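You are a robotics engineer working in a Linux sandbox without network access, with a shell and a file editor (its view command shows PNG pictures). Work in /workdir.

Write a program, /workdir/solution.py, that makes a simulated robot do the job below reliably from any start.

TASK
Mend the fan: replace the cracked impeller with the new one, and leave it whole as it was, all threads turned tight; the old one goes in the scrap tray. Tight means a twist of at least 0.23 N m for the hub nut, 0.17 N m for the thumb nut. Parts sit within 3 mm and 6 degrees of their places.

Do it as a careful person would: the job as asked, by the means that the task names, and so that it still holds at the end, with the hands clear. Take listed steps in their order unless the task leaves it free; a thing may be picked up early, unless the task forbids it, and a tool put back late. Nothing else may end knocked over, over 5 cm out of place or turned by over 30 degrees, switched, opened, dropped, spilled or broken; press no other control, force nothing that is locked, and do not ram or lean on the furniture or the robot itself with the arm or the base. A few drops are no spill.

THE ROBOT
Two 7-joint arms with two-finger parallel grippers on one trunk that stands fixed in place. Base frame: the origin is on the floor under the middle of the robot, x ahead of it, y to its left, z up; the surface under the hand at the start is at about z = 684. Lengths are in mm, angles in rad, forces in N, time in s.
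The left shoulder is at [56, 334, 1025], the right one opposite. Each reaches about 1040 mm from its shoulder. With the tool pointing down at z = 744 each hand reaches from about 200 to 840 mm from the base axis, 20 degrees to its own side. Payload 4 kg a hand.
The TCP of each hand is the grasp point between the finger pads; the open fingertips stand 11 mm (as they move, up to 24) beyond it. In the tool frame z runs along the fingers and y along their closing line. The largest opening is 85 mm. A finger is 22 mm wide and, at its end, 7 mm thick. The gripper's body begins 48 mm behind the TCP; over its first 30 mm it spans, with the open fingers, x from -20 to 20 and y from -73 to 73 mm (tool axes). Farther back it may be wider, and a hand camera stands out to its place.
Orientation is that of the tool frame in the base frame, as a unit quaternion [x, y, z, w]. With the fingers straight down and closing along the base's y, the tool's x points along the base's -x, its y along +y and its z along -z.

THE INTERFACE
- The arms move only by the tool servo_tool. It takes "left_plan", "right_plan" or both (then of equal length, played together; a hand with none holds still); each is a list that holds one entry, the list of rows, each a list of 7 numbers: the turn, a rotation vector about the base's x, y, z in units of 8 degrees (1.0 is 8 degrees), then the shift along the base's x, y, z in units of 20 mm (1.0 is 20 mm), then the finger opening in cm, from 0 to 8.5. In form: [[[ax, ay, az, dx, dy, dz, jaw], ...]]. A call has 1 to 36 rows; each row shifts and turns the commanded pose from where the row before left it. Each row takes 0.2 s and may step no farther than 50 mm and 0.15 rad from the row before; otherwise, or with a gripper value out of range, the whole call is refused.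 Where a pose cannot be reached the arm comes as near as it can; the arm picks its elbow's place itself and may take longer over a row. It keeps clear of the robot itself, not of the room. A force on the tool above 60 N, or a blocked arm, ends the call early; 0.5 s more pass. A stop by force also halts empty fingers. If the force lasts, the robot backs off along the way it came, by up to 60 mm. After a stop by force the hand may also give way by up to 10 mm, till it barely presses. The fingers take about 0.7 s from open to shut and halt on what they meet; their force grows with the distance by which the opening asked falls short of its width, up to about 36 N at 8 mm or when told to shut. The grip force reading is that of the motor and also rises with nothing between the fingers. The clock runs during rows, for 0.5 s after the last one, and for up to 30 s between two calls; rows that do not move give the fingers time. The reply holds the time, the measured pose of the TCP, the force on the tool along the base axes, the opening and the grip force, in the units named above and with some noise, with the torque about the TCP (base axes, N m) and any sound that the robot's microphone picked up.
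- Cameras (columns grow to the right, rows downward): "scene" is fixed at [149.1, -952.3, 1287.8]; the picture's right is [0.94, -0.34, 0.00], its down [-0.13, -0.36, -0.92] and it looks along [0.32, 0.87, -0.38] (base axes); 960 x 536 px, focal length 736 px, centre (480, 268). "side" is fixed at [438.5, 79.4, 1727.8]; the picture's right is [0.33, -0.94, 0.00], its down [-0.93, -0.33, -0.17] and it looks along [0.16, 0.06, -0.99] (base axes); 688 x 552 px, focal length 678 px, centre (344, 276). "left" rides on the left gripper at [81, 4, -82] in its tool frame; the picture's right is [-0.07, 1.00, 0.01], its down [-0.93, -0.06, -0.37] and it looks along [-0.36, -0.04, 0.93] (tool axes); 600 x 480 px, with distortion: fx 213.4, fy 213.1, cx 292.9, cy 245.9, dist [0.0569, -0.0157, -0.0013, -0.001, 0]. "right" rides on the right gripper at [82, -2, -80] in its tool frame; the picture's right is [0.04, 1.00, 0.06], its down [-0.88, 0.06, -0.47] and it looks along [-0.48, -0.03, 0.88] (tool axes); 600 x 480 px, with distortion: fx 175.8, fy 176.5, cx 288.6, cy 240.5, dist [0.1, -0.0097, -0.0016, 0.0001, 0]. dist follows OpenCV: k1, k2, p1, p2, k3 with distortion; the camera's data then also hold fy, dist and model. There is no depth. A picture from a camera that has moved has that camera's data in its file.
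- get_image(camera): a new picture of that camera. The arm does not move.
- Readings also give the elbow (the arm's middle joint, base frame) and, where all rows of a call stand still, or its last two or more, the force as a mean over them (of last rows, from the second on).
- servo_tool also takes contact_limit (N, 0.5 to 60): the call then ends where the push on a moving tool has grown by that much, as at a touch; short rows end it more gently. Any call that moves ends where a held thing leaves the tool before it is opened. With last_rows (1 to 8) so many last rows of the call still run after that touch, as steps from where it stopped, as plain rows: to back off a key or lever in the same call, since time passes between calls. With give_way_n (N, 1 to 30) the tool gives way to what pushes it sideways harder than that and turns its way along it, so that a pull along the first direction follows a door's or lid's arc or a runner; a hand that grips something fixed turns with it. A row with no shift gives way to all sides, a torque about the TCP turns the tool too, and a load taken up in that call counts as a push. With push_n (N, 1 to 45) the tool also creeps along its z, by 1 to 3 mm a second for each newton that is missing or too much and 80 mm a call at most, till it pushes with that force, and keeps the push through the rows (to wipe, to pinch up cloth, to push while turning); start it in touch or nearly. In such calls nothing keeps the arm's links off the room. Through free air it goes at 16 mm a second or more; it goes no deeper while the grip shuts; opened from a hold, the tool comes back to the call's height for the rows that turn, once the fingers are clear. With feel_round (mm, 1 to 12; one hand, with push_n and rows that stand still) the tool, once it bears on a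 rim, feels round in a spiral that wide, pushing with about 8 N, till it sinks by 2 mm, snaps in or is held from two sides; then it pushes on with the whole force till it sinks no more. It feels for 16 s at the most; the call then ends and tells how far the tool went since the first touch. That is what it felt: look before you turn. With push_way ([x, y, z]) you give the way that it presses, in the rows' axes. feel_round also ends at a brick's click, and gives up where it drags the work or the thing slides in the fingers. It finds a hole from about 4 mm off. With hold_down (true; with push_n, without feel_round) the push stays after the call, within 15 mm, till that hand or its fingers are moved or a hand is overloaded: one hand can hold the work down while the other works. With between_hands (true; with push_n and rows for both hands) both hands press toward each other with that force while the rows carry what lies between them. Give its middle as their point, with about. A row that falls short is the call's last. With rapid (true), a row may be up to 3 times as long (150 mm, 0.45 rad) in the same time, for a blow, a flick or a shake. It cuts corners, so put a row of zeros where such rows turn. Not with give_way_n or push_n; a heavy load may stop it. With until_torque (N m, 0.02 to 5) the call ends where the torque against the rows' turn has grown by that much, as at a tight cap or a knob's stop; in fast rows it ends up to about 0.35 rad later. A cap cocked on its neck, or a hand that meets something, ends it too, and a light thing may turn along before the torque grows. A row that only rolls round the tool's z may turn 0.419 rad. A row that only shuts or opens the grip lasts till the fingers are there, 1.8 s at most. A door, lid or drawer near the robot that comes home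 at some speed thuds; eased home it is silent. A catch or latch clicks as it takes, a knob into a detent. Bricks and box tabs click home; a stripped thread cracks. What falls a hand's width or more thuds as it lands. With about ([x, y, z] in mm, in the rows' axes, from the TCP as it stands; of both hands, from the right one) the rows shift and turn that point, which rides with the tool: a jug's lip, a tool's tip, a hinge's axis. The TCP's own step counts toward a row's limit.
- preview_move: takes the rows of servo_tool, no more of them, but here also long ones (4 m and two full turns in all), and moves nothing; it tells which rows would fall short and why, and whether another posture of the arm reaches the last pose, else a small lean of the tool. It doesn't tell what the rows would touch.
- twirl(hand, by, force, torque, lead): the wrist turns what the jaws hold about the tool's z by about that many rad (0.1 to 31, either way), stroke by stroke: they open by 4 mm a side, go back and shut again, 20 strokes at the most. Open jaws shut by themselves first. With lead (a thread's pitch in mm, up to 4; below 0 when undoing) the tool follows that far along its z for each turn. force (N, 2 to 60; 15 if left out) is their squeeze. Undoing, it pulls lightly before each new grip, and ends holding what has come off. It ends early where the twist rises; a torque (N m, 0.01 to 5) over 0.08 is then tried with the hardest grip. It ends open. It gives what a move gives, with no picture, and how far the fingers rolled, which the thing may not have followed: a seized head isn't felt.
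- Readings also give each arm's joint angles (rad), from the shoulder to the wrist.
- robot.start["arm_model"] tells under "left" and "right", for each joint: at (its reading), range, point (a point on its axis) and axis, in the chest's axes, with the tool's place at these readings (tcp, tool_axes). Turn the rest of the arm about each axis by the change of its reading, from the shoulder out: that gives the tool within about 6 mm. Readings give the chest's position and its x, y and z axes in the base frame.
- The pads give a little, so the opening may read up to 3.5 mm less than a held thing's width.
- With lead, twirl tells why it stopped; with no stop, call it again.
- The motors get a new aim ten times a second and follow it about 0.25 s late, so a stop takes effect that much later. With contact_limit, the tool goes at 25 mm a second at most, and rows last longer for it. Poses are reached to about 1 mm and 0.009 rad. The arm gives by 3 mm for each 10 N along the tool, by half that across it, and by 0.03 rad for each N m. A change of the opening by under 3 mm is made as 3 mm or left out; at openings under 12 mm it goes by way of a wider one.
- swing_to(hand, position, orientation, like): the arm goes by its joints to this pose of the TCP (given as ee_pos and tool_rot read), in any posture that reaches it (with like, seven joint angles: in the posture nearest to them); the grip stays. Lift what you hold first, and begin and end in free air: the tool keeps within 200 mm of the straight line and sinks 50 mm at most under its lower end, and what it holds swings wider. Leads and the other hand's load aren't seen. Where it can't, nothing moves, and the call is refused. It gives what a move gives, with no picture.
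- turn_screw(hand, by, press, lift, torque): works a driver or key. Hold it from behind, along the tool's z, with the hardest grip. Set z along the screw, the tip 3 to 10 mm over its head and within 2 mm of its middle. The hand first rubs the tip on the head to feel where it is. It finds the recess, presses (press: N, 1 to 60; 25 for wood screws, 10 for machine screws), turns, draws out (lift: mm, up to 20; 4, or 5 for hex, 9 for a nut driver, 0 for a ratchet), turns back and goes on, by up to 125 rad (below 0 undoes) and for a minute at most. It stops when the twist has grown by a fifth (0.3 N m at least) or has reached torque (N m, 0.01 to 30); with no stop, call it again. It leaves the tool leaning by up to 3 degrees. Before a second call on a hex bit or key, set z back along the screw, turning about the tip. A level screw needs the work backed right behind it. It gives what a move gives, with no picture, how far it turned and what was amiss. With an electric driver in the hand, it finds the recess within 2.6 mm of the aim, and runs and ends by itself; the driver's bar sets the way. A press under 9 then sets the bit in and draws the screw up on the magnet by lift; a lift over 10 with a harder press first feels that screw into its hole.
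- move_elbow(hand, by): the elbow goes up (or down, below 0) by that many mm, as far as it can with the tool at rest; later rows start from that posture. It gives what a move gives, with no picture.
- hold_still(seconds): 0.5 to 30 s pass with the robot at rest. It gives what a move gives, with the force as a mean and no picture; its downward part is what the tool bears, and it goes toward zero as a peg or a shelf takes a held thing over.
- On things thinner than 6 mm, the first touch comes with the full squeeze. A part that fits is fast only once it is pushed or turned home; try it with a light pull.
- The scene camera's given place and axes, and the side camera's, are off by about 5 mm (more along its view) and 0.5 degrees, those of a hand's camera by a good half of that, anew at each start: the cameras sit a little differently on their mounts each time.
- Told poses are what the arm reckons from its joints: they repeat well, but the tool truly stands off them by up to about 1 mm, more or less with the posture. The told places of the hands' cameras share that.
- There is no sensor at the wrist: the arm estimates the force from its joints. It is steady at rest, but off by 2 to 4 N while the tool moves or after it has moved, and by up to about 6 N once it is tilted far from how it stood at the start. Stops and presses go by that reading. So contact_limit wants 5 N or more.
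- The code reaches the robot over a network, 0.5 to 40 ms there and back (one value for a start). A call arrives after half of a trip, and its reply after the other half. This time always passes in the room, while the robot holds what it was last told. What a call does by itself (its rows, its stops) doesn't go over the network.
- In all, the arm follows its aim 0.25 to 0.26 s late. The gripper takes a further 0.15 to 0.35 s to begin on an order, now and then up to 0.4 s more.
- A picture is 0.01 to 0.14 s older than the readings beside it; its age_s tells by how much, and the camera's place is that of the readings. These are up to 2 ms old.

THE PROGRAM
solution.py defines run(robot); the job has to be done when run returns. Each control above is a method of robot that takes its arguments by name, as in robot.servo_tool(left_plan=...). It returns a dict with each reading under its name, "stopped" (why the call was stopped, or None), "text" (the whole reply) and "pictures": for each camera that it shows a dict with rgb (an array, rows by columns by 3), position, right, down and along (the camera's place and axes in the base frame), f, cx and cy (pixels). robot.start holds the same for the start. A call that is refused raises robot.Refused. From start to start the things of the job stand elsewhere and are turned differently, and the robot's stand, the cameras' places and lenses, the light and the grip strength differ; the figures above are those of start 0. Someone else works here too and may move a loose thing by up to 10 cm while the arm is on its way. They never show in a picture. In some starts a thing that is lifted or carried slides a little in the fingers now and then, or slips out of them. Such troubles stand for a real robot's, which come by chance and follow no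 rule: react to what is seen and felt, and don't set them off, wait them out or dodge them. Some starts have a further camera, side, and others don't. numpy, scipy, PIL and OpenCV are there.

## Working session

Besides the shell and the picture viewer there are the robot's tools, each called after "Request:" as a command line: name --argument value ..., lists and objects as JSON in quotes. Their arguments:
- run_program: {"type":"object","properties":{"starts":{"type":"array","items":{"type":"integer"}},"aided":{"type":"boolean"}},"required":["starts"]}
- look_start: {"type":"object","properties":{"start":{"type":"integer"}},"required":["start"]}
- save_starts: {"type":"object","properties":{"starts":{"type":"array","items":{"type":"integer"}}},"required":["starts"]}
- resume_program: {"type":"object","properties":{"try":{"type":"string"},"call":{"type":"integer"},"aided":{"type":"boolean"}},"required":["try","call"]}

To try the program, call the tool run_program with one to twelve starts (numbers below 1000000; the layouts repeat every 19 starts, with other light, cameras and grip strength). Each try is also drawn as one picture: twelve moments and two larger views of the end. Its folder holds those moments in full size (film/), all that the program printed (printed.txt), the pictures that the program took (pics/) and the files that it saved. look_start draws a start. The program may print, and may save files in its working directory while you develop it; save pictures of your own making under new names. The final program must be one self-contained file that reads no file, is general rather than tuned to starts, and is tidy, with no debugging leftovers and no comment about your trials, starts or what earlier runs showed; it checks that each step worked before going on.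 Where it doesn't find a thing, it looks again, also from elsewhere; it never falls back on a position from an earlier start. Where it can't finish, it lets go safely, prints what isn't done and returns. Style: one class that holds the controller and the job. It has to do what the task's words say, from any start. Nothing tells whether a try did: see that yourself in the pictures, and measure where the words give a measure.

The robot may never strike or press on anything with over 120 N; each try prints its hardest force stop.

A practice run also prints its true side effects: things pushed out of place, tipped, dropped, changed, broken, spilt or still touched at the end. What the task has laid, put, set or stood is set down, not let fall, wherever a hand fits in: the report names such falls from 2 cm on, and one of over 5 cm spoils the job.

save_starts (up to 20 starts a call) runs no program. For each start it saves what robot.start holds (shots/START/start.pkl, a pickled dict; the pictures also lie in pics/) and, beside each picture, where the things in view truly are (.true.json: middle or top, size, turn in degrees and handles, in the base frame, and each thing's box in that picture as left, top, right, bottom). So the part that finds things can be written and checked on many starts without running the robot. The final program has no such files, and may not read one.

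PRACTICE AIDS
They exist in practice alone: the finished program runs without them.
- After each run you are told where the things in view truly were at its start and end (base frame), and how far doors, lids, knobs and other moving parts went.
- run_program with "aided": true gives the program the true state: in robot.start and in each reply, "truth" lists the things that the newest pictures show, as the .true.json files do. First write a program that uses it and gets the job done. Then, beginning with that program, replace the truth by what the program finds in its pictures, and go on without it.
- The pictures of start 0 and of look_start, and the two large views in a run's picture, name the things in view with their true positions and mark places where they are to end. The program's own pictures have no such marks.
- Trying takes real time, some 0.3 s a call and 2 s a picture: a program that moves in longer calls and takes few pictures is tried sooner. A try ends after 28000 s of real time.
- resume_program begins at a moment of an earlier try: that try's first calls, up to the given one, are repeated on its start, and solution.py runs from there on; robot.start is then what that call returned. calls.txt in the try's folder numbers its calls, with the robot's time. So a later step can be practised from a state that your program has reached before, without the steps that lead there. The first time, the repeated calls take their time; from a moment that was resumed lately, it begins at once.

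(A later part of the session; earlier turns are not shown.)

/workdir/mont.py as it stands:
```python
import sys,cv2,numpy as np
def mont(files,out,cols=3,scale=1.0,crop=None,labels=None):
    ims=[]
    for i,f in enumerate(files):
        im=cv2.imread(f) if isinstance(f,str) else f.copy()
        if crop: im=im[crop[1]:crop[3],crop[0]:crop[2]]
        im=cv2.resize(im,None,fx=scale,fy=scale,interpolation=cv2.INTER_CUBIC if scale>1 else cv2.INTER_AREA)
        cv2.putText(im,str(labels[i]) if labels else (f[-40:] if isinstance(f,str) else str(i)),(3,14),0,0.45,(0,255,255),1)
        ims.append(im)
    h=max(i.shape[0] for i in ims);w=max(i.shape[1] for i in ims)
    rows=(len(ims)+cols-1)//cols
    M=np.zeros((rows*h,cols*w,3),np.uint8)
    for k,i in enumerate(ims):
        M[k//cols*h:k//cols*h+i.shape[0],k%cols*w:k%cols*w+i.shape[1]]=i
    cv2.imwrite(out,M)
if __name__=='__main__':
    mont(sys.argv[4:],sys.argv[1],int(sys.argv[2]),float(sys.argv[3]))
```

View /workdir/v/a.png

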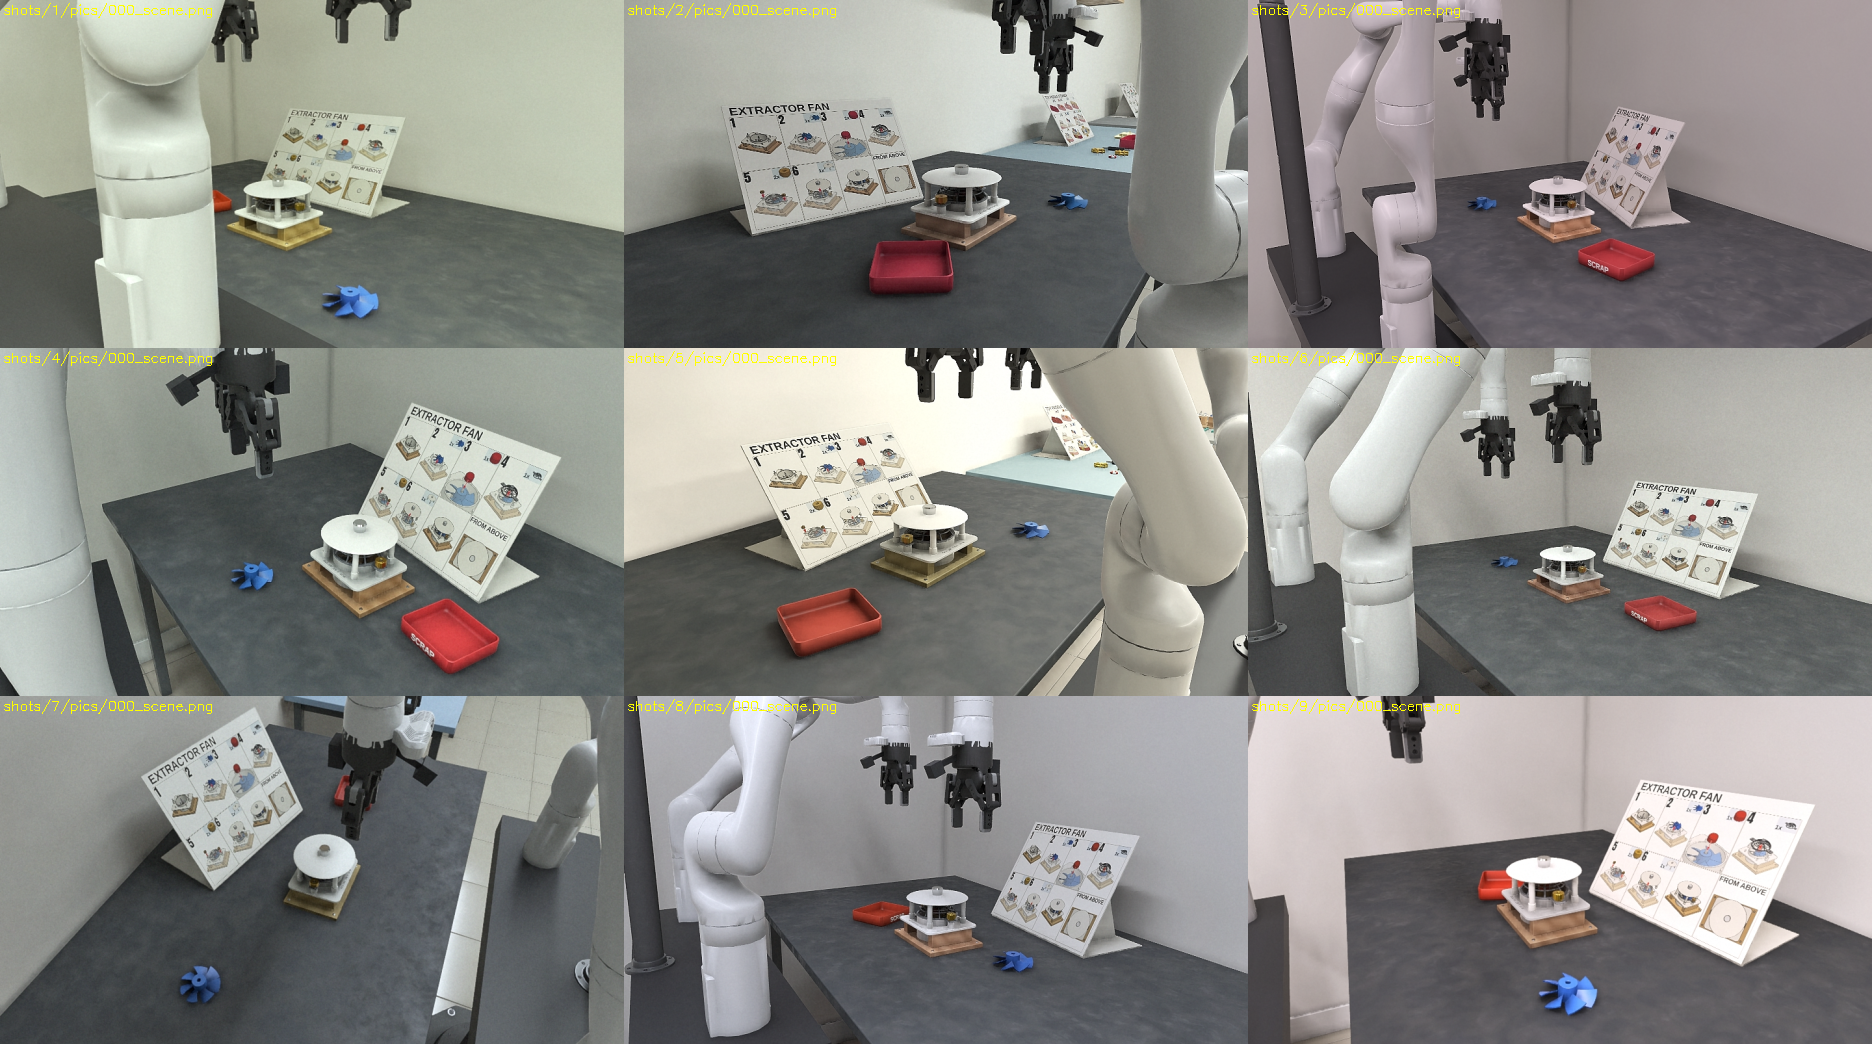

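View /workdir/v/b.png

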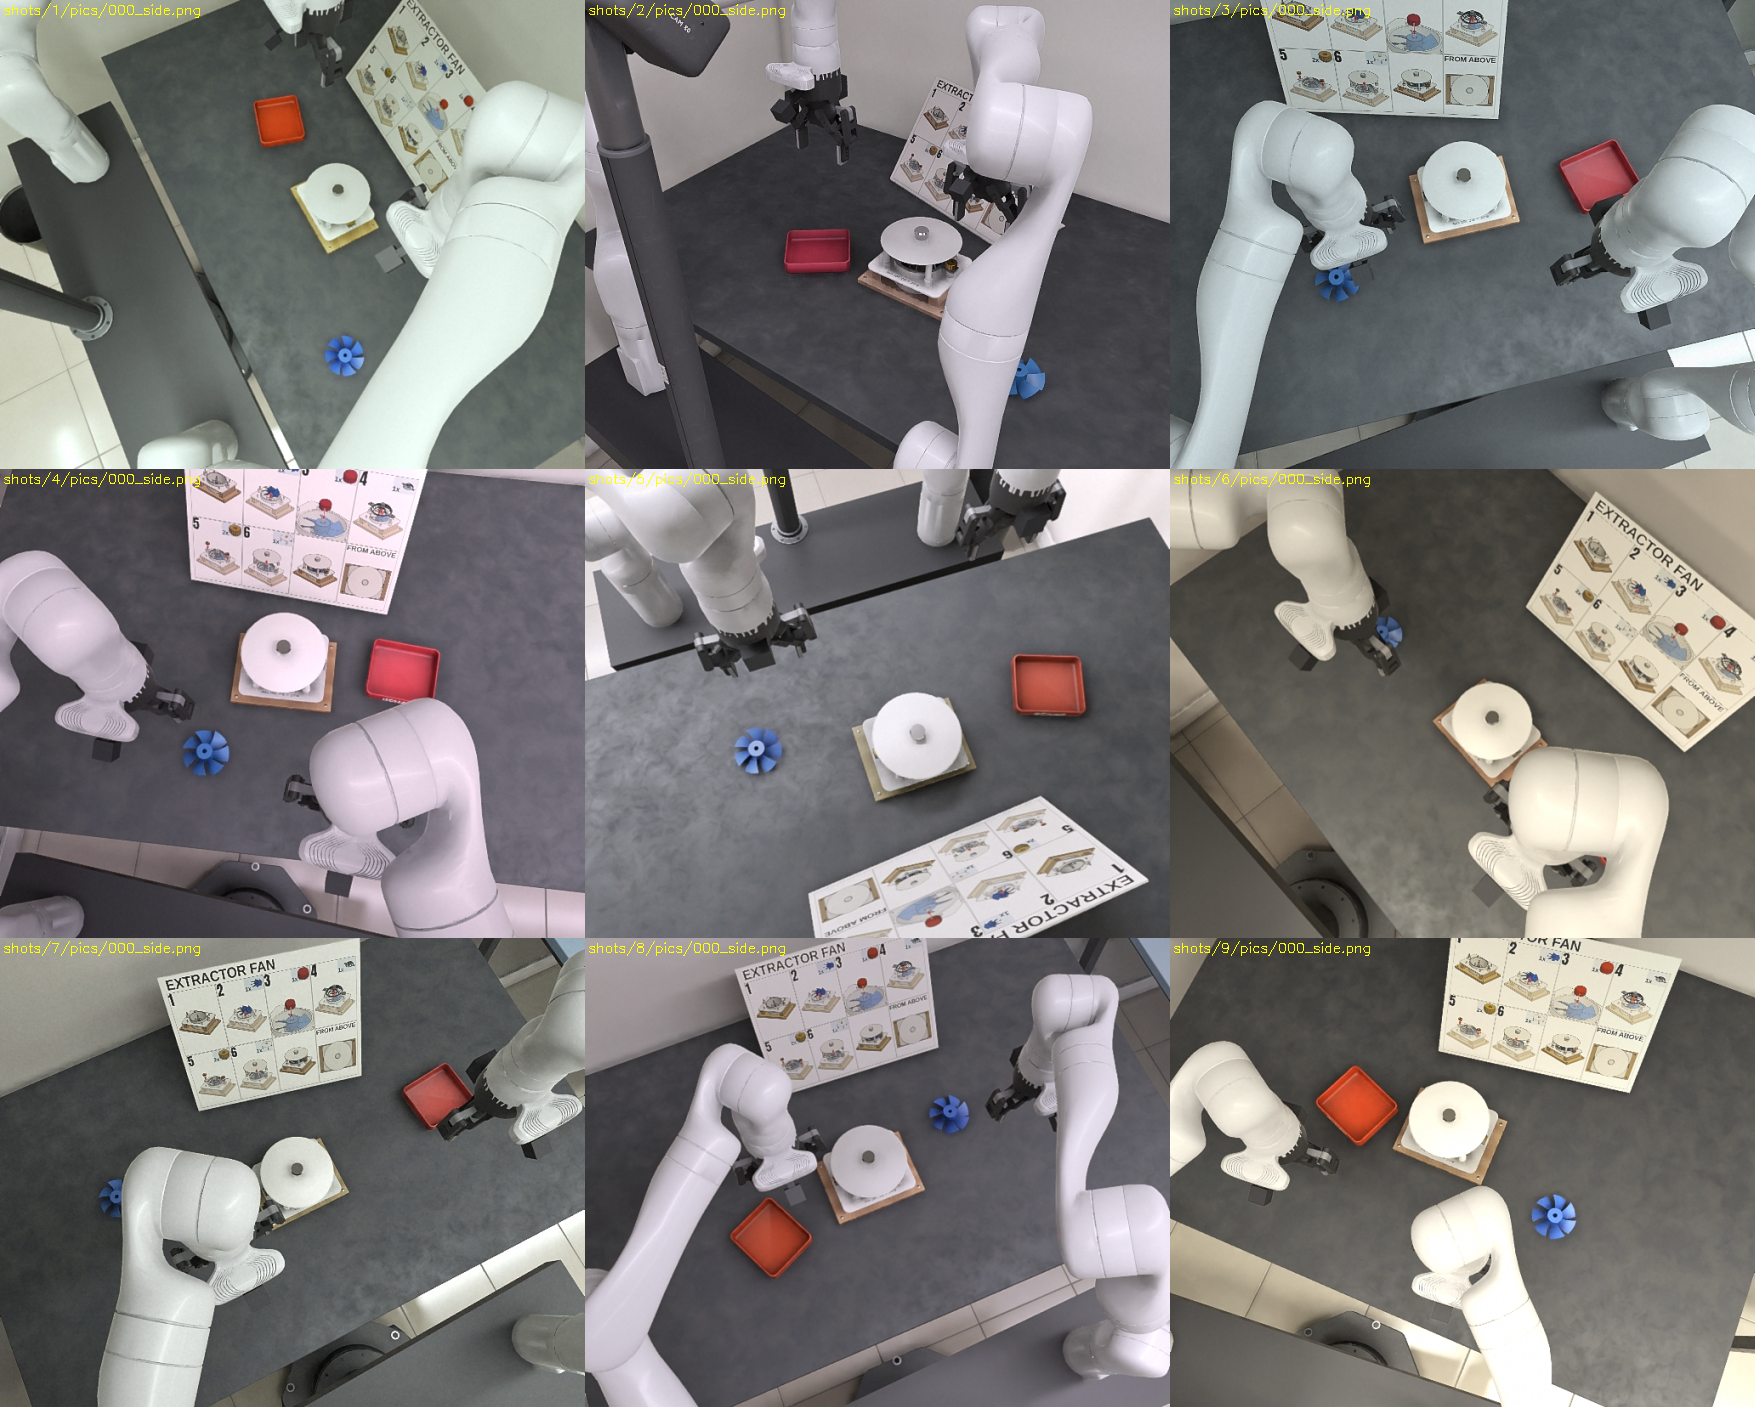

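```bash
cd /workdir; mkdir -p dev; cat > dev/base0.py <<'E'
import numpy as np, cv2, pickle
from scipy.spatial.transform import Rotation as Rot
def down(yaw=0.0, pitch=0.0):
    return Rot.from_euler('z',yaw).as_matrix() @ Rot.from_euler('y',-pitch).as_matrix() @ np.diag([-1.,1,-1])
class B:
    def __init__(s, robot):
        s.r=robot; s.last=robot.start; s.jaw={h:min(85,robot.start[h+'_width']) for h in('left','right')}; s.n=0
        s.T={}
        s.note(robot.start)
    def note(s,o):
        s.last=o
        for t in o.get('truth') or []:
            if 'centre' in t:
                s.T[t['name']]=t
        return o
    def pos(s,h): return np.array(s.last[h+'_ee_pos'],float)
    def rot(s,h): return Rot.from_quat(s.last[h+'_tool_rot']).as_matrix()
    def show(s,h,tag=''):
        o=s.last
        extra=[l for l in o['text'].split('\n') if not l.startswith(('left_','right_','chest','time_s'))]
        print(tag,'t',o['time_s'],o[h+'_ee_pos'],np.round(np.degrees(Rot.from_matrix(s.rot(h)@down().T).as_rotvec()),2),'F',o[h+'_ft_force'],'M',o[h+'_moment'],'w',o[h+'_width'],o[h+'_gripper_force'],'stop',o['stopped'],extra)
    def rows(s,h,rows,**k):
        return s.note(s.r.servo_tool(**{h+'_plan':[[list(map(float,r)) for r in rows]]},**k))
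    def move(s,h,p,R=None,jaw=None,step=40,tail=0,**k):
        if jaw is not None: s.jaw[h]=jaw
        d=np.array(p,float)-s.pos(h)
        w=Rot.from_matrix(R@s.rot(h).T).as_rotvec() if R is not None else np.zeros(3)
        n=int(max(1,np.ceil(np.linalg.norm(d)/step),np.ceil(np.linalg.norm(w)/0.14)))
        rows=[[*(np.degrees(w)/8/n),*(d/20/n),s.jaw[h]/10]]*n+[[0]*6+[s.jaw[h]/10]]*tail
        for i in range(0,len(rows),36):
            o=s.rows(h,rows[i:i+36],**k)
            if o['stopped']: break
        s.show(h,'move->%s'%np.round(p,1))
        return o
    def grip(s,h,jaw):
        s.jaw[h]=jaw
        o=s.rows(h,[[0]*6+[jaw/10]]*3); s.show(h,'grip'); return o
    def pic(s,c):
        o=s.r.get_image(camera=c)
        if 'left_ee_pos' in o: s.note(o)
        return o['pictures'][c]
E
cat dev/base0.py - > solution.py <<'E'
def run(robot):
    b=B(robot); h='left'
    d=b.T['front disc']; c=np.array(d['centre']); top=d['foot_top_z'][1]
    o=b.move(h,[c[0],c[1],top+120],down())
    print(o['text'],o.keys(),list(o.get('pictures',{})))
    o=robot.get_image(camera=h); print(o['text'],o.keys())
    b.move(h,[c[0],c[1],top+40],down()); b.pic(h)
    b.move(h,[c[0]+170,c[1]+60,top+90],down(0,0.5)); b.pic(h)
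    b.move(h,[c[0]+170,c[1]-60,top+90],down(0,0.5)); b.pic(h)
    b.move(h,[c[0]-60,c[1],top+90],down(0,0.5)); b.pic(h)
    b.move(h,[c[0]-70,c[1],top+30],down(0,0.8)); b.pic(h)
    b.move(h,[c[0]-70,c[1],top+80],down(0,0.8))
    b.move(h,[c[0],c[1]+70,top+80],down(-1.57,0.8))
    b.move(h,[c[0],c[1]+70,top+30],down(-1.57,0.8)); b.pic(h)
    b.move(h,[c[0],c[1]+70,top+90],down(-1.57,0.8))
    b.move(h,[c[0],c[1],top+90],down(),jaw=45)
    b.move(h,[c[0],c[1],top+20],down()); b.pic(h)
    b.move(h,[c[0],c[1],top-10],down(),contact_limit=6); b.pic(h)
    b.move(h,b.pos(h)+[0,0,5],down()); b.pic(h)
    b.grip(h,0); b.pic(h); b.pic('scene')
    for i in range(5):
        b.move(h,b.pos(h)+[0,0,3],down(),tail=2)
    b.move(h,b.pos(h)+[0,0,80],down()); b.pic(h); b.pic('scene')
E
```

```text
(no output)
```

Request:
run_program --starts '[2]' --aided true

```text
start 2: the program ran to its end; ended at 34 s after 35 calls; force stops 0; side effects: fan disc is still touched; picture: runs/002_start2/film.png
truly, at the start (base frame, mm): new impeller middle [421.0, -267.0, 839.0], turned 73.0 degrees; finger guard middle [537.0, 30.0, 914.0], turned -87.0 degrees; hub nut middle [537.0, 30.0, 905.0], turned -87.0 degrees; thumb nut middle [533.0, 103.0, 905.0], turned -87.0 degrees; thumb nut middle [540.0, -44.0, 905.0], turned -87.0 degrees; front disc middle [537.0, 30.0, 920.0], turned -87.0 degrees; cracked impeller middle [538.0, 30.0, 884.0], turned -87.0 degrees; scrap tray top [469.0, 262.0, 830.0], turned 131.0 degrees; scrap tray middle [469.0, 262.0, 841.0], turned 131.0 degrees
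truly, at the end (base frame, mm): new impeller middle [421.0, -267.0, 839.0], turned 73.0 degrees; finger guard middle [537.0, 30.0, 914.0], turned -87.0 degrees; hub nut middle [537.0, 30.0, 905.0], turned -87.0 degrees; thumb nut middle [533.0, 103.0, 905.0], turned -87.0 degrees; thumb nut middle [540.0, -44.0, 905.0], turned -87.0 degrees; front disc middle [537.0, 30.0, 1015.0], turned -87.0 degrees; cracked impeller middle [538.0, 30.0, 884.0], turned -87.0 degrees; scrap tray top [469.0, 262.0, 830.0], turned 131.0 degrees; scrap tray middle [469.0, 262.0, 841.0], turned 131.0 degrees; leaflet middle [881.0, 110.0, 954.0], turned -104.0 degrees
.5] [ 0.   -0.11  0.  ] F [0.7, -1.1, 0.1] M [0.26, 0.12, -0.08] w 45.2 0.2 stop None ["left joints allow a turn about the tool's z of: [1.047, -5.585]"]
move->[537.  30. 983.] t 22.9 [537.4, 29.3, 983.0] [ 0.   -0.34 -0.11] F [0.7, -0.8, -0.6] M [0.32, 0.17, 0.04] w 45.2 0.1 stop None ["left joints allow a turn about the tool's z of: [1.047, -5.585]"]
move->[537.  30. 953.] t 24.5 [537.0, 30.3, 966.8] [-0.34  0.11 -0.11] F [0.5, -0.8, 1.5] M [0.23, 0.06, 0.09] w 45.2 0.2 stop stopped in row 1 (left hand): the force on the tool changed by as much as was asked; the commanded pose now lies on the row's line, as far along as the tool got ["left joints allow a turn about the tool's z of: [1.222, -5.585]", "stopped in row 1 (left hand): the force on the tool changed by as much as was asked; the commanded pose now lies on the row's line, as far along as the tool got"]
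move->[537.   30.3 971.8] t 25.2 [537.1, 30.5, 972.1] [0.23 0.11 0.34] F [0.5, 0.1, 0.1] M [0.08, -0.03, 0.04] w 45.2 0.0 stop None ["left joints allow a turn about the tool's z of: [1.222, -5.585]"]
grip t 27.0 [536.8, 30.3, 972.5] [0.   0.11 0.34] F [0.3, -0.3, 0.8] M [0.14, -0.06, 0.13] w 30.4 70.8 stop None ["left joints allow a turn about the tool's z of: [1.222, -5.585]"]
move->[536.8  30.3 975.5] t 28.2 [536.8, 30.3, 972.5] [0.   0.11 0.23] F [-0.4, -0.2, -4.8] M [0.15, -0.06, 0.36] w 30.4 71.3 stop None ["left joints allow a turn about the tool's z of: [1.047, -5.585]"]
move->[536.8  30.3 975.5] t 29.3 [536.8, 30.2, 972.5] [0.11 0.   0.23] F [-0.5, 0.1, -13.2] M [-0.13, 0.07, 0.36] w 30.4 70.8 stop None ["left joints allow a turn about the tool's z of: [1.047, -5.585]"]
move->[536.8  30.2 975.5] t 30.4 [537.2, 30.3, 982.1] [ 0.23 -0.23 -0.57] F [0.0, 0.0, 2.0] M [0.36, 0.04, 0.22] w 30.4 70.2 stop None ["left joints allow a turn about the tool's z of: [1.047, -5.585]", 'heard: pop']
move->[537.2  30.3 985.1] t 31.5 [537.1, 30.6, 983.8] [-0.23  0.23  0.  ] F [1.6, -1.1, -0.9] M [0.36, 0.22, 0.09] w 30.4 70.5 stop None ["left joints allow a turn about the tool's z of: [1.047, -5.585]"]
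move->[537.1  30.6 986.8] t 32.7 [537.2, 30.4, 986.6] [ 0.11 -0.23  0.  ] F [1.2, 0.0, -0.4] M [0.19, 0.17, 0.15] w 30.4 70.7 stop None ["left joints allow a turn about the tool's z of: [1.047, -5.585]"]
move->[ 537.2   30.4 1066.6] t 33.7 [537.0, 30.6, 1067.4] [ 0.11 -0.23  0.  ] F [0.3, 0.7, -1.2] M [0.07, -0.01, -0.01] w 30.4 71.2 stop None ["left joints allow a turn about the tool's z of: [1.047, -5.585]"]
```

```bash
cd /workdir; ls runs runs/002_start2 runs/002_start2/pics; head -60 runs/002_start2/printed.txt | cut -c1-330; head -20 runs/002_start2/calls.txt
```

```text
runs:
002_start2

runs/002_start2:
calls.txt
film
film.png
pics
printed.txt
solution.py

runs/002_start2/pics:
000_left.json
000_left.png
000_right.json
000_right.png
000_scene.json
000_scene.png
000_side.json
000_side.png
002_left.json
002_left.png
004_left.json
004_left.png
006_left.json
006_left.png
009_left.json
009_left.png
011_left.json
011_left.png
013_left.json
013_left.png
018_left.json
018_left.png
023_left.json
023_left.png
025_left.json
025_left.png
027_left.json
027_left.png
029_left.json
029_left.png
030_scene.json
030_scene.png
038_left.json
038_left.png
039_scene.json
039_scene.png
move->[ 537.   30. 1083.] t 1.9 [537.4, 29.6, 1082.3] [ 0.11  0.11 -0.11] F [1.4, -1.1, -0.5] M [0.28, 0.28, -0.02] w 85.1 0.1 stop None ["left joints allow a turn about the tool's z of: [0.524, -6.109]"]
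time_s: 1.9
left_ee_pos: [537.4, 29.6, 1082.3]
left_tool_rot: [0.001, 1.0, 0.001, -0.001]
left_ft_force: [1.4, -1.1, -0.5]
left_moment: [0.28, 0.28, -0.02]
left_width: 85.1
left_gripper_force: 0.1
left_joint angles: [0.555, 0.641, -0.012, 0.834, 0.007, 1.669, 2.58]
left_elbow: [277.0, 202.2, 1361.9]
right_ee_pos: [429.4, -162.6, 1117.7]
right_tool_rot: [-0.001, 1.0, 0.0, 0.0]
right_ft_force: [0.1, 0.0, 0.1]
right_moment: [0.01, 0.19, -0.03]
right_width: 85.1
right_gripper_force: 0.1
right_joint angles: [0.012, 0.265, -0.562, 1.363, 0.14, 1.553, 2.583]
right_elbow: [167.0, -335.1, 1431.9]
left joints allow a turn about the tool's z of: [0.524, -6.109]
chest position: [-0.0, -0.2, 1024.7]
chest axes: [[1.0, 0.0, 0.0], [0.0, 1.0, 0.0], [0.0, 0.0, 1.0]] dict_keys(['stopped', 'text', 'time_s', 'left_ee_pos', 'left_tool_rot', 'left_ft_force', 'left_moment', 'left_width', 'left_gripper_force', 'left_joint angles', 'left_elbow', 'right_ee_pos', 'right_tool_rot', 'right_ft_force', 'right_moment', 'right_width', 'right_g
taken dict_keys(['stopped', 'text', 'taken', 'truth', 'pictures'])
move->[ 537.   30. 1003.] t 2.8 [536.8, 30.1, 1004.2] [ 0.   -0.11  0.  ] F [1.1, -0.7, 0.5] M [0.11, 0.18, -0.05] w 85.1 0.2 stop None ["left joints allow a turn about the tool's z of: [0.524, -6.283]"]
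move->[ 707.   90. 1053.] t 4.5 [707.1, 90.5, 1053.2] [ -0.23 -28.96   0.12] F [-0.3, 0.5, 0.7] M [0.21, 0.06, -0.03] w 85.1 0.0 stop None ["left joints allow a turn about the tool's z of: [0.524, -6.283]"]
move->[ 707.  -30. 1053.] t 6.0 [706.9, -30.4, 1052.3] [  0.35 -28.49   0.12] F [-0.4, 0.7, 0.2] M [0.11, 0.07, 0.07] w 85.1 0.2 stop None ["left joints allow a turn about the tool's z of: [0.698, -5.934]"]
move->[ 477.   30. 1053.] t 7.9 [476.5, 30.8, 1053.2] [ -0.12 -28.71   0.  ] F [0.4, 0.2, 1.2] M [0.24, 0.27, 0.15] w 85.1 0.0 stop None ["left joints allow a turn about the tool's z of: [1.047, -6.109]"]
move->[467.  30. 993.] t 9.2 [467.6, 29.7, 992.9] [ -0.12 -45.65   0.12] F [-1.3, -0.2, 1.0] M [0.32, 0.02, 0.24] w 85.1 0.1 stop None ["left joints allow a turn about the tool's z of: [1.745, -3.665]"]
move->[ 467.   30. 1043.] t 10.2 [466.7, 30.0, 1043.7] [  0.   -45.9   -0.12] F [-1.2, 0.0, -1.0] M [0.38, -0.16, 0.11] w 85.1 0.1 stop None ["left joints allow a turn about the tool's z of: [1.571, -4.712]"]
move->[ 537.  100. 1043.] t 17.8 [526.3, 89.2, 1040.7] [-30.32 -38.53 -71.5 ] F [0.7, -0.6, 0.8] M [0.14, 0.14, -0.09] w 85.1 0.0 stop None ['left hand out of reach, approached as far as the arm can: row 11 (row 11: joint 7 at its end (1 is at the shoulder); short by 7.0 mm and 0.122 rad)', "left joints allow a turn about the to
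move->[537. 100. 993.] t 18.5 [526.4, 89.5, 1041.0] [-30.17 -38.5  -71.45] F [0.5, -0.7, 0.8] M [0.16, 0.12, -0.06] w 85.1 0.0 stop None ['left hand out of reach, approached as far as the arm can: row 1 (row 1: joint 7 at its end (1 is at the shoulder); short by 25.0 mm and 0.122 rad)', "left joints allow a turn about the tool's
move->[ 537.  100. 1053.] t 19.2 [526.4, 89.4, 1040.9] [-30.17 -38.5  -71.45] F [0.5, -0.7, 0.7] M [0.14, 0.11, -0.06] w 85.1 0.0 stop None ['left hand out of reach, approached as far as the arm can: row 1 (row 1: joint 7 at its end (1 is at the shoulder); short by 10.0 mm and 0.122 rad)', "left joints allow a turn about the too
move->[ 537.   30. 1053.] t 22.0 [536.7, 29.8, 1052.5] [ 0.   -0.11  0.  ] F [0.7, -1.1, 0.1] M [0.26, 0.12, -0.08] w 45.2 0.2 stop None ["left joints allow a turn about the tool's z of: [1.047, -5.585]"]
move->[537.  30. 983.] t 22.9 [537.4, 29.3, 983.0] [ 0.   -0.34 -0.11] F [0.7, -0.8, -0.6] M [0.32, 0.17, 0.04] w 45.2 0.1 stop None ["left joints allow a turn about the tool's z of: [1.047, -5.585]"]
move->[537.  30. 953.] t 24.5 [537.0, 30.3, 966.8] [-0.34  0.11 -0.11] F [0.5, -0.8, 1.5] M [0.23, 0.06, 0.09] w 45.2 0.2 stop stopped in row 1 (left hand): the force on the tool changed by as much as was asked; the commanded pose now lies on the row's line, as far along as the tool got ["left joints allow a turn about the tool'
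move->[537.   30.3 971.8] t 25.2 [537.1, 30.5, 972.1] [0.23 0.11 0.34] F [0.5, 0.1, 0.1] M [0.08, -0.03, 0.04] w 45.2 0.0 stop None ["left joints allow a turn about the tool's z of: [1.222, -5.585]"]
grip t 27.0 [536.8, 30.3, 972.5] [0.   0.11 0.34] F [0.3, -0.3, 0.8] M [0.14, -0.06, 0.13] w 30.4 70.8 stop None ["left joints allow a turn about the tool's z of: [1.222, -5.585]"]
move->[536.8  30.3 975.5] t 28.2 [536.8, 30.3, 972.5] [0.   0.11 0.23] F [-0.4, -0.2, -4.8] M [0.15, -0.06, 0.36] w 30.4 71.3 stop None ["left joints allow a turn about the tool's z of: [1.047, -5.585]"]
move->[536.8  30.3 975.5] t 29.3 [536.8, 30.2, 972.5] [0.11 0.   0.23] F [-0.5, 0.1, -13.2] M [-0.13, 0.07, 0.36] w 30.4 70.8 stop None ["left joints allow a turn about the tool's z of: [1.047, -5.585]"]
move->[536.8  30.2 975.5] t 30.4 [537.2, 30.3, 982.1] [ 0.23 -0.23 -0.57] F [0.0, 0.0, 2.0] M [0.36, 0.04, 0.22] w 30.4 70.2 stop None ["left joints allow a turn about the tool's z of: [1.047, -5.585]", 'heard: pop']
move->[537.2  30.3 985.1] t 31.5 [537.1, 30.6, 983.8] [-0.23  0.23  0.  ] F [1.6, -1.1, -0.9] M [0.36, 0.22, 0.09] w 30.4 70.5 stop None ["left joints allow a turn about the tool's z of: [1.047, -5.585]"]
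move->[537.1  30.6 986.8] t 32.7 [537.2, 30.4, 986.6] [ 0.11 -0.23  0.  ] F [1.2, 0.0, -0.4] M [0.19, 0.17, 0.15] w 30.4 70.7 stop None ["left joints allow a turn about the tool's z of: [1.047, -5.585]"]
move->[ 537.2   30.4 1066.6] t 33.7 [537.0, 30.6, 1067.4] [ 0.11 -0.23  0.  ] F [0.3, 0.7, -1.2] M [0.07, -0.01, -0.01] w 30.4 71.2 stop None ["left joints allow a turn about the tool's z of: [1.047, -5.585]"]
1 1.9 s servo_tool
2 1.9 s get_image
3 2.8 s servo_tool
4 2.8 s get_image
5 4.5 s servo_tool
6 4.5 s get_image
7 6.0 s servo_tool
8 6.0 s get_image
9 7.9 s servo_tool
10 7.9 s get_image
11 9.2 s servo_tool
12 9.3 s get_image
13 10.2 s servo_tool
14 17.8 s servo_tool
15 18.5 s servo_tool
16 18.5 s get_image
17 19.2 s servo_tool
18 22.0 s servo_tool
19 22.9 s servo_tool
20 22.9 s get_image
```

```bash
cd /workdir; P=runs/002_start2/pics; python3 mont.py v/a.png 3 1 $P/0{02,04,11,13,18,23,29,38}_left.png $P/039_scene.png;  python3 mont.py v/b.png 1 2 $P/006_left.png
```

```text
(no output)
```

View /workdir/v/a.png

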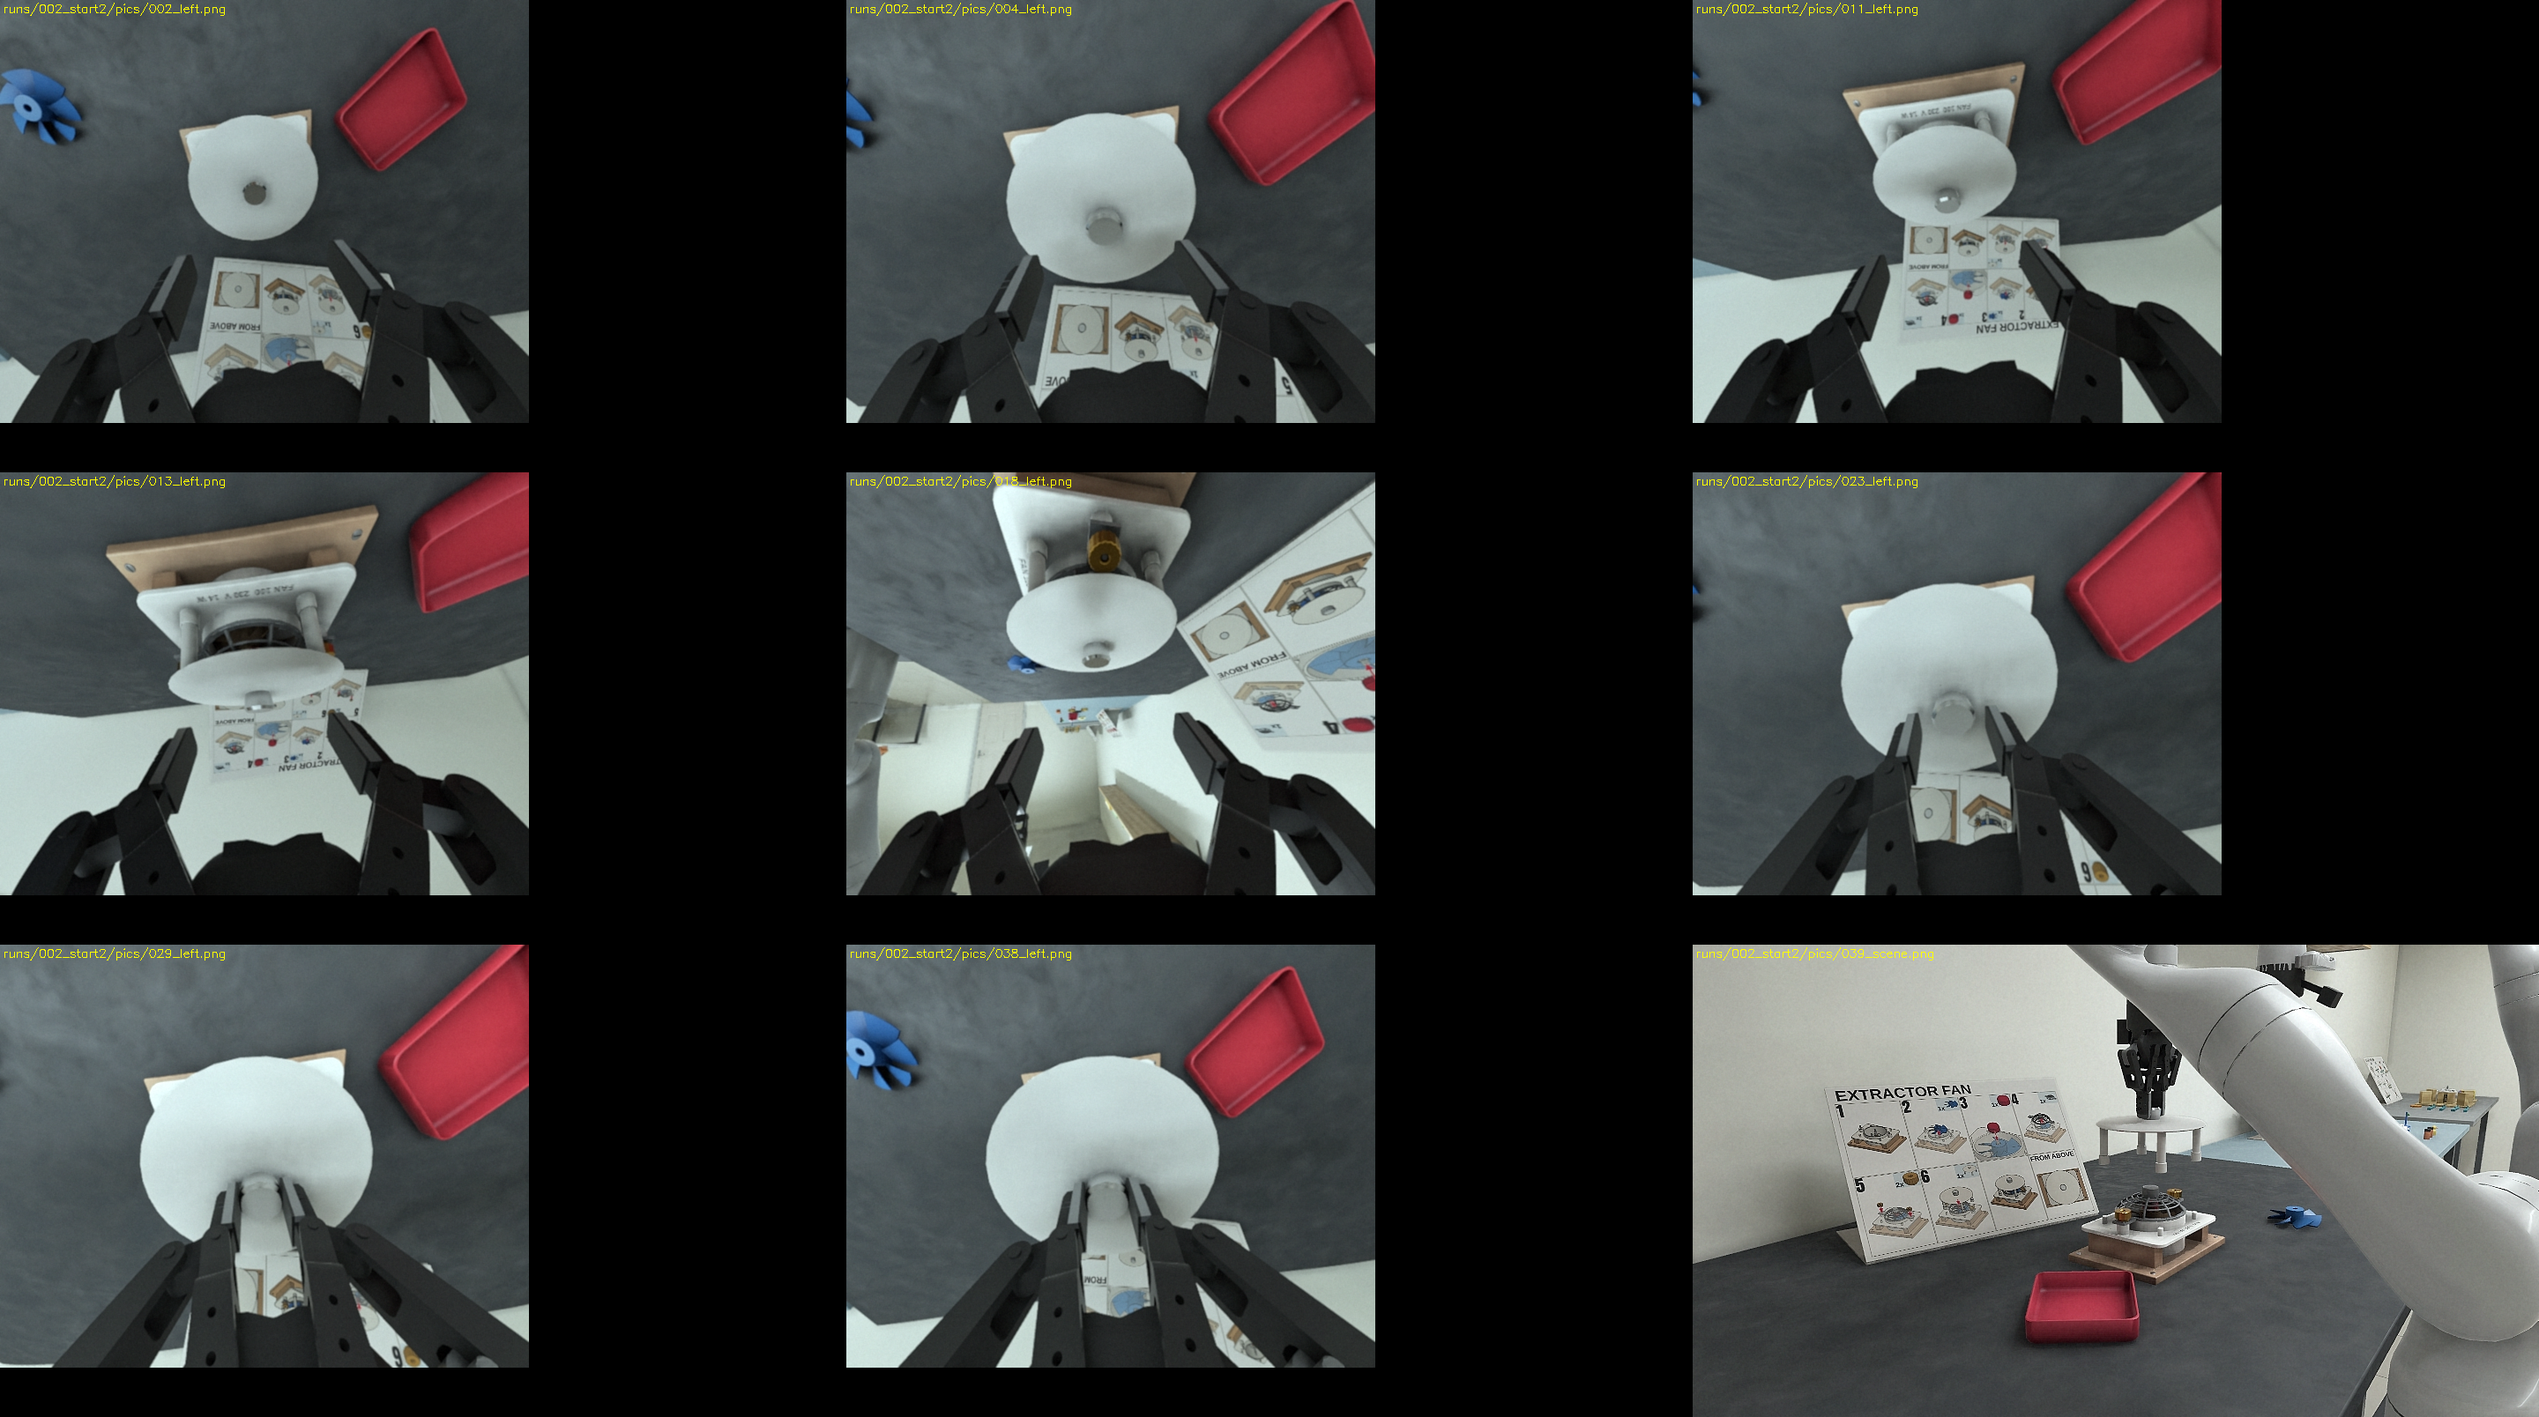

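View /workdir/v/b.png

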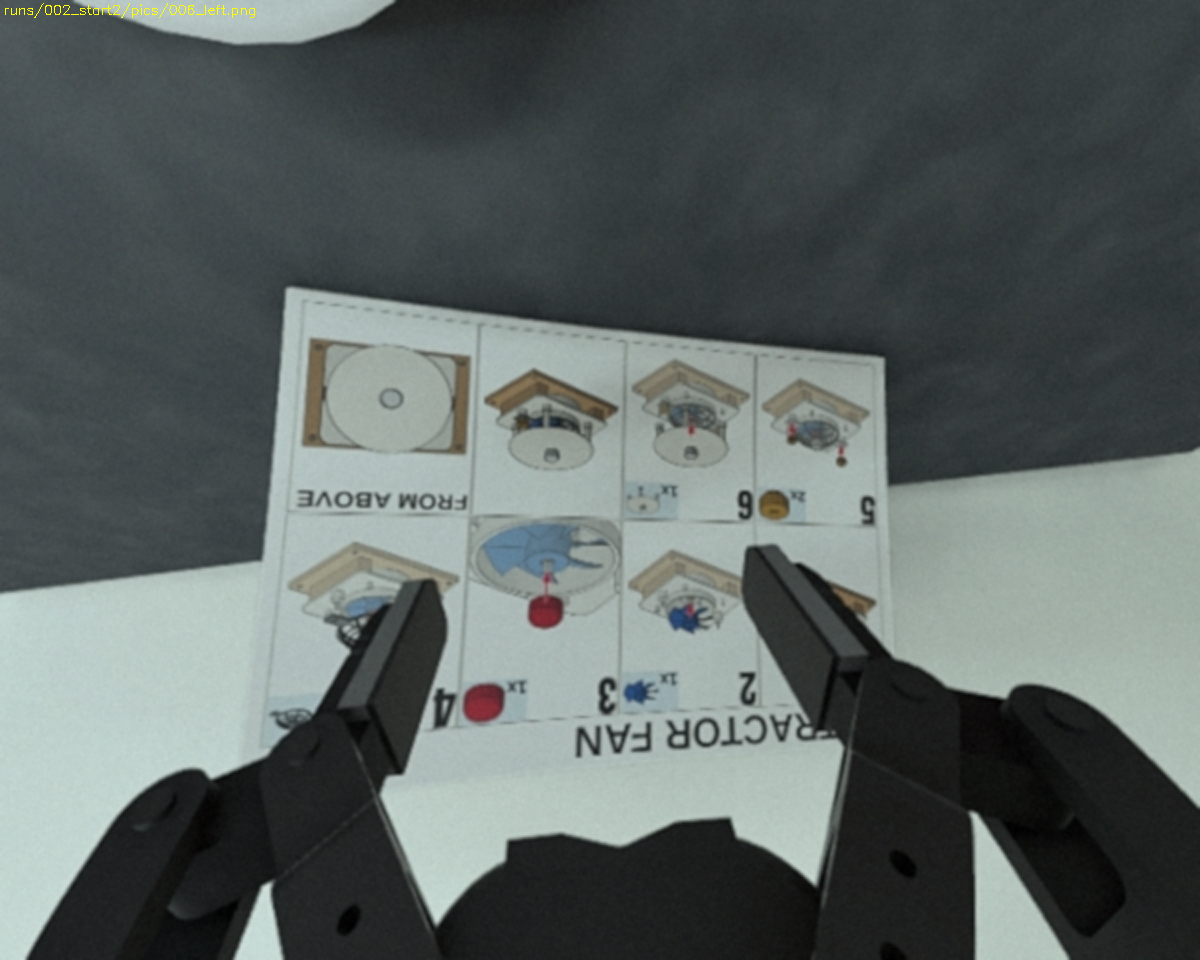

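```bash
cd /workdir; cat > dev/base0.py <<'E'
import numpy as np, cv2, pickle
from scipy.spatial.transform import Rotation as Rot
np.set_printoptions(suppress=True,precision=2,linewidth=200)
def down(yaw=0.0, pitch=0.0):
    return Rot.from_euler('z',yaw).as_matrix() @ Rot.from_euler('y',-pitch).as_matrix() @ np.diag([-1.,1,-1])
class B:
    def __init__(s, robot):
        s.r=robot; s.last=robot.start; s.jaw={h:(min(85,robot.start[h+'_width']) if robot.start[h+'_gripper_force']<5 else 0) for h in('left','right')}; s.n=0
        s.T={}
        s.note(robot.start)
        s.cp={h:s.pos(h) for h in s.jaw}; s.cR={h:s.rot(h) for h in s.jaw}
    def note(s,o):
        if 'left_ee_pos' in o: s.last=o
        seen={}
        for t in o.get('truth') or []:
            if 'centre' in t:
                s.T[t['name']]=t; seen.setdefault(t['name'],[]).append(t)
        s.seen=seen
        return o
    def pos(s,h): return np.array(s.last[h+'_ee_pos'],float)
    def rot(s,h): return Rot.from_quat(s.last[h+'_tool_rot']).as_matrix()
    def sync(s,h): s.cp[h]=s.pos(h); s.cR[h]=s.rot(h)
    def show(s,h,tag=''):
        o=s.last
        extra=[l for l in o['text'].split('\n') if not l.startswith(('left_','right_','chest','time_s','left joints allow','right joints allow'))]
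        R=s.rot(h)
        print(tag,'t',o['time_s'],o[h+'_ee_pos'],np.round(np.degrees([R[0,2],R[1,2],np.arctan2(-R[0,1],R[1,1])]),2),'F',o[h+'_ft_force'],'M',o[h+'_moment'],'w',o[h+'_width'],o[h+'_gripper_force'],'j7',o[h+'_joint angles'][6],extra or '')
    def rows(s,h,rows,**k):
        return s.note(s.r.servo_tool(**{h+'_plan':[[list(map(float,r)) for r in rows]]},**k))
    def move(s,h,p,R=None,jaw=None,step=40,tail=0,**k):
        if jaw is not None: s.jaw[h]=jaw
        p=np.array(p,float)
        if R is None: R=s.cR[h]
        d=p-s.cp[h]
        w=Rot.from_matrix(R@s.cR[h].T).as_rotvec()
        n=int(max(1,np.ceil(np.linalg.norm(d)/step),np.ceil(np.linalg.norm(w)/0.14)))
        rows=[[*(np.degrees(w)/8/n),*(d/20/n),s.jaw[h]/10]]*n+[[0]*6+[s.jaw[h]/10]]*tail
        for i in range(0,len(rows),36):
            o=s.rows(h,rows[i:i+36],**k)
            if o['stopped']: break
        if o['stopped'] and np.linalg.norm(d)>0:
            u=d/np.linalg.norm(d); s.cp[h]=s.cp[h]+u*((s.pos(h)-s.cp[h])@u)
        elif 'out of reach' in o['text'] or 'push_n' in k: s.sync(h)
        else: s.cp[h]=p; s.cR[h]=R
        s.show(h,'move->%s'%np.round(p,1))
        return o
    def rel(s,h,d,**k): return s.move(h,s.cp[h]+d,**k)
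    def settle(s,h,p,R,n=2):
        for i in range(n):
            s.sync(h); s.move(h,p,R)
    def grip(s,h,jaw):
        s.jaw[h]=jaw
        o=s.rows(h,[[0]*6+[jaw/10]]*3); s.show(h,'grip'); return o
    def twirl(s,h,**k):
        o=s.note(s.r.twirl(hand=h,**k)); s.show(h,'twirl %s'%k); s.sync(h); 
        print({k:v for k,v in o.items() if not k.startswith(('left','right','chest','text','truth','pictures'))})
        return o
    def pic(s,c):
        o=s.r.get_image(camera=c)
        s.note(o)
        return o['pictures'][c]
    def tr(s,*names):
        for n in names:
            for t in s.seen.get(n,[]): print('   TRUE',n,t['centre'],t['yaw'],t['tilt'],t['foot_top_z'])
E
cat dev/base0.py - > solution.py <<'E'
def run(robot):
    b=B(robot); h='left'
    b.move(h,[640,330,1067],down())
    b.move(h,[640,330,935],down())
    b.move(h,[640,330,910],down(),contact_limit=6,step=2)
    b.grip(h,50); b.pic(h); b.tr('front disc')
    b.move(h,[640,330,1040],down(),jaw=85)
    b.move(h,[560,30,1040],down()); b.pic(h)
    b.move(h,[580,30,970],down()); b.pic(h)
    print('small steps')
    for ax in range(3):
        for s in (.3,.3,.3,.3,-.3,-.3,-.3,-.3):
            d=np.zeros(3); d[ax]=s; b.rel(h,d)
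    for i in range(4): b.rel(h,[0,0,0])
    b.settle(h,[580,30,970],down(),5)
    b.move(h,[533,103,970],down(1.57),jaw=40); b.pic(h)
    b.move(h,[533,103,945],down(1.57)); b.pic(h)
    b.move(h,[533,103,924],down(1.57),contact_limit=6); b.settle(h,[533,103,924],down(1.57)); b.pic(h)
    b.twirl(h,by=-25,lead=-1.0,force=30); b.pic(h); b.tr('thumb nut')
E
```

```text
(no output)
```

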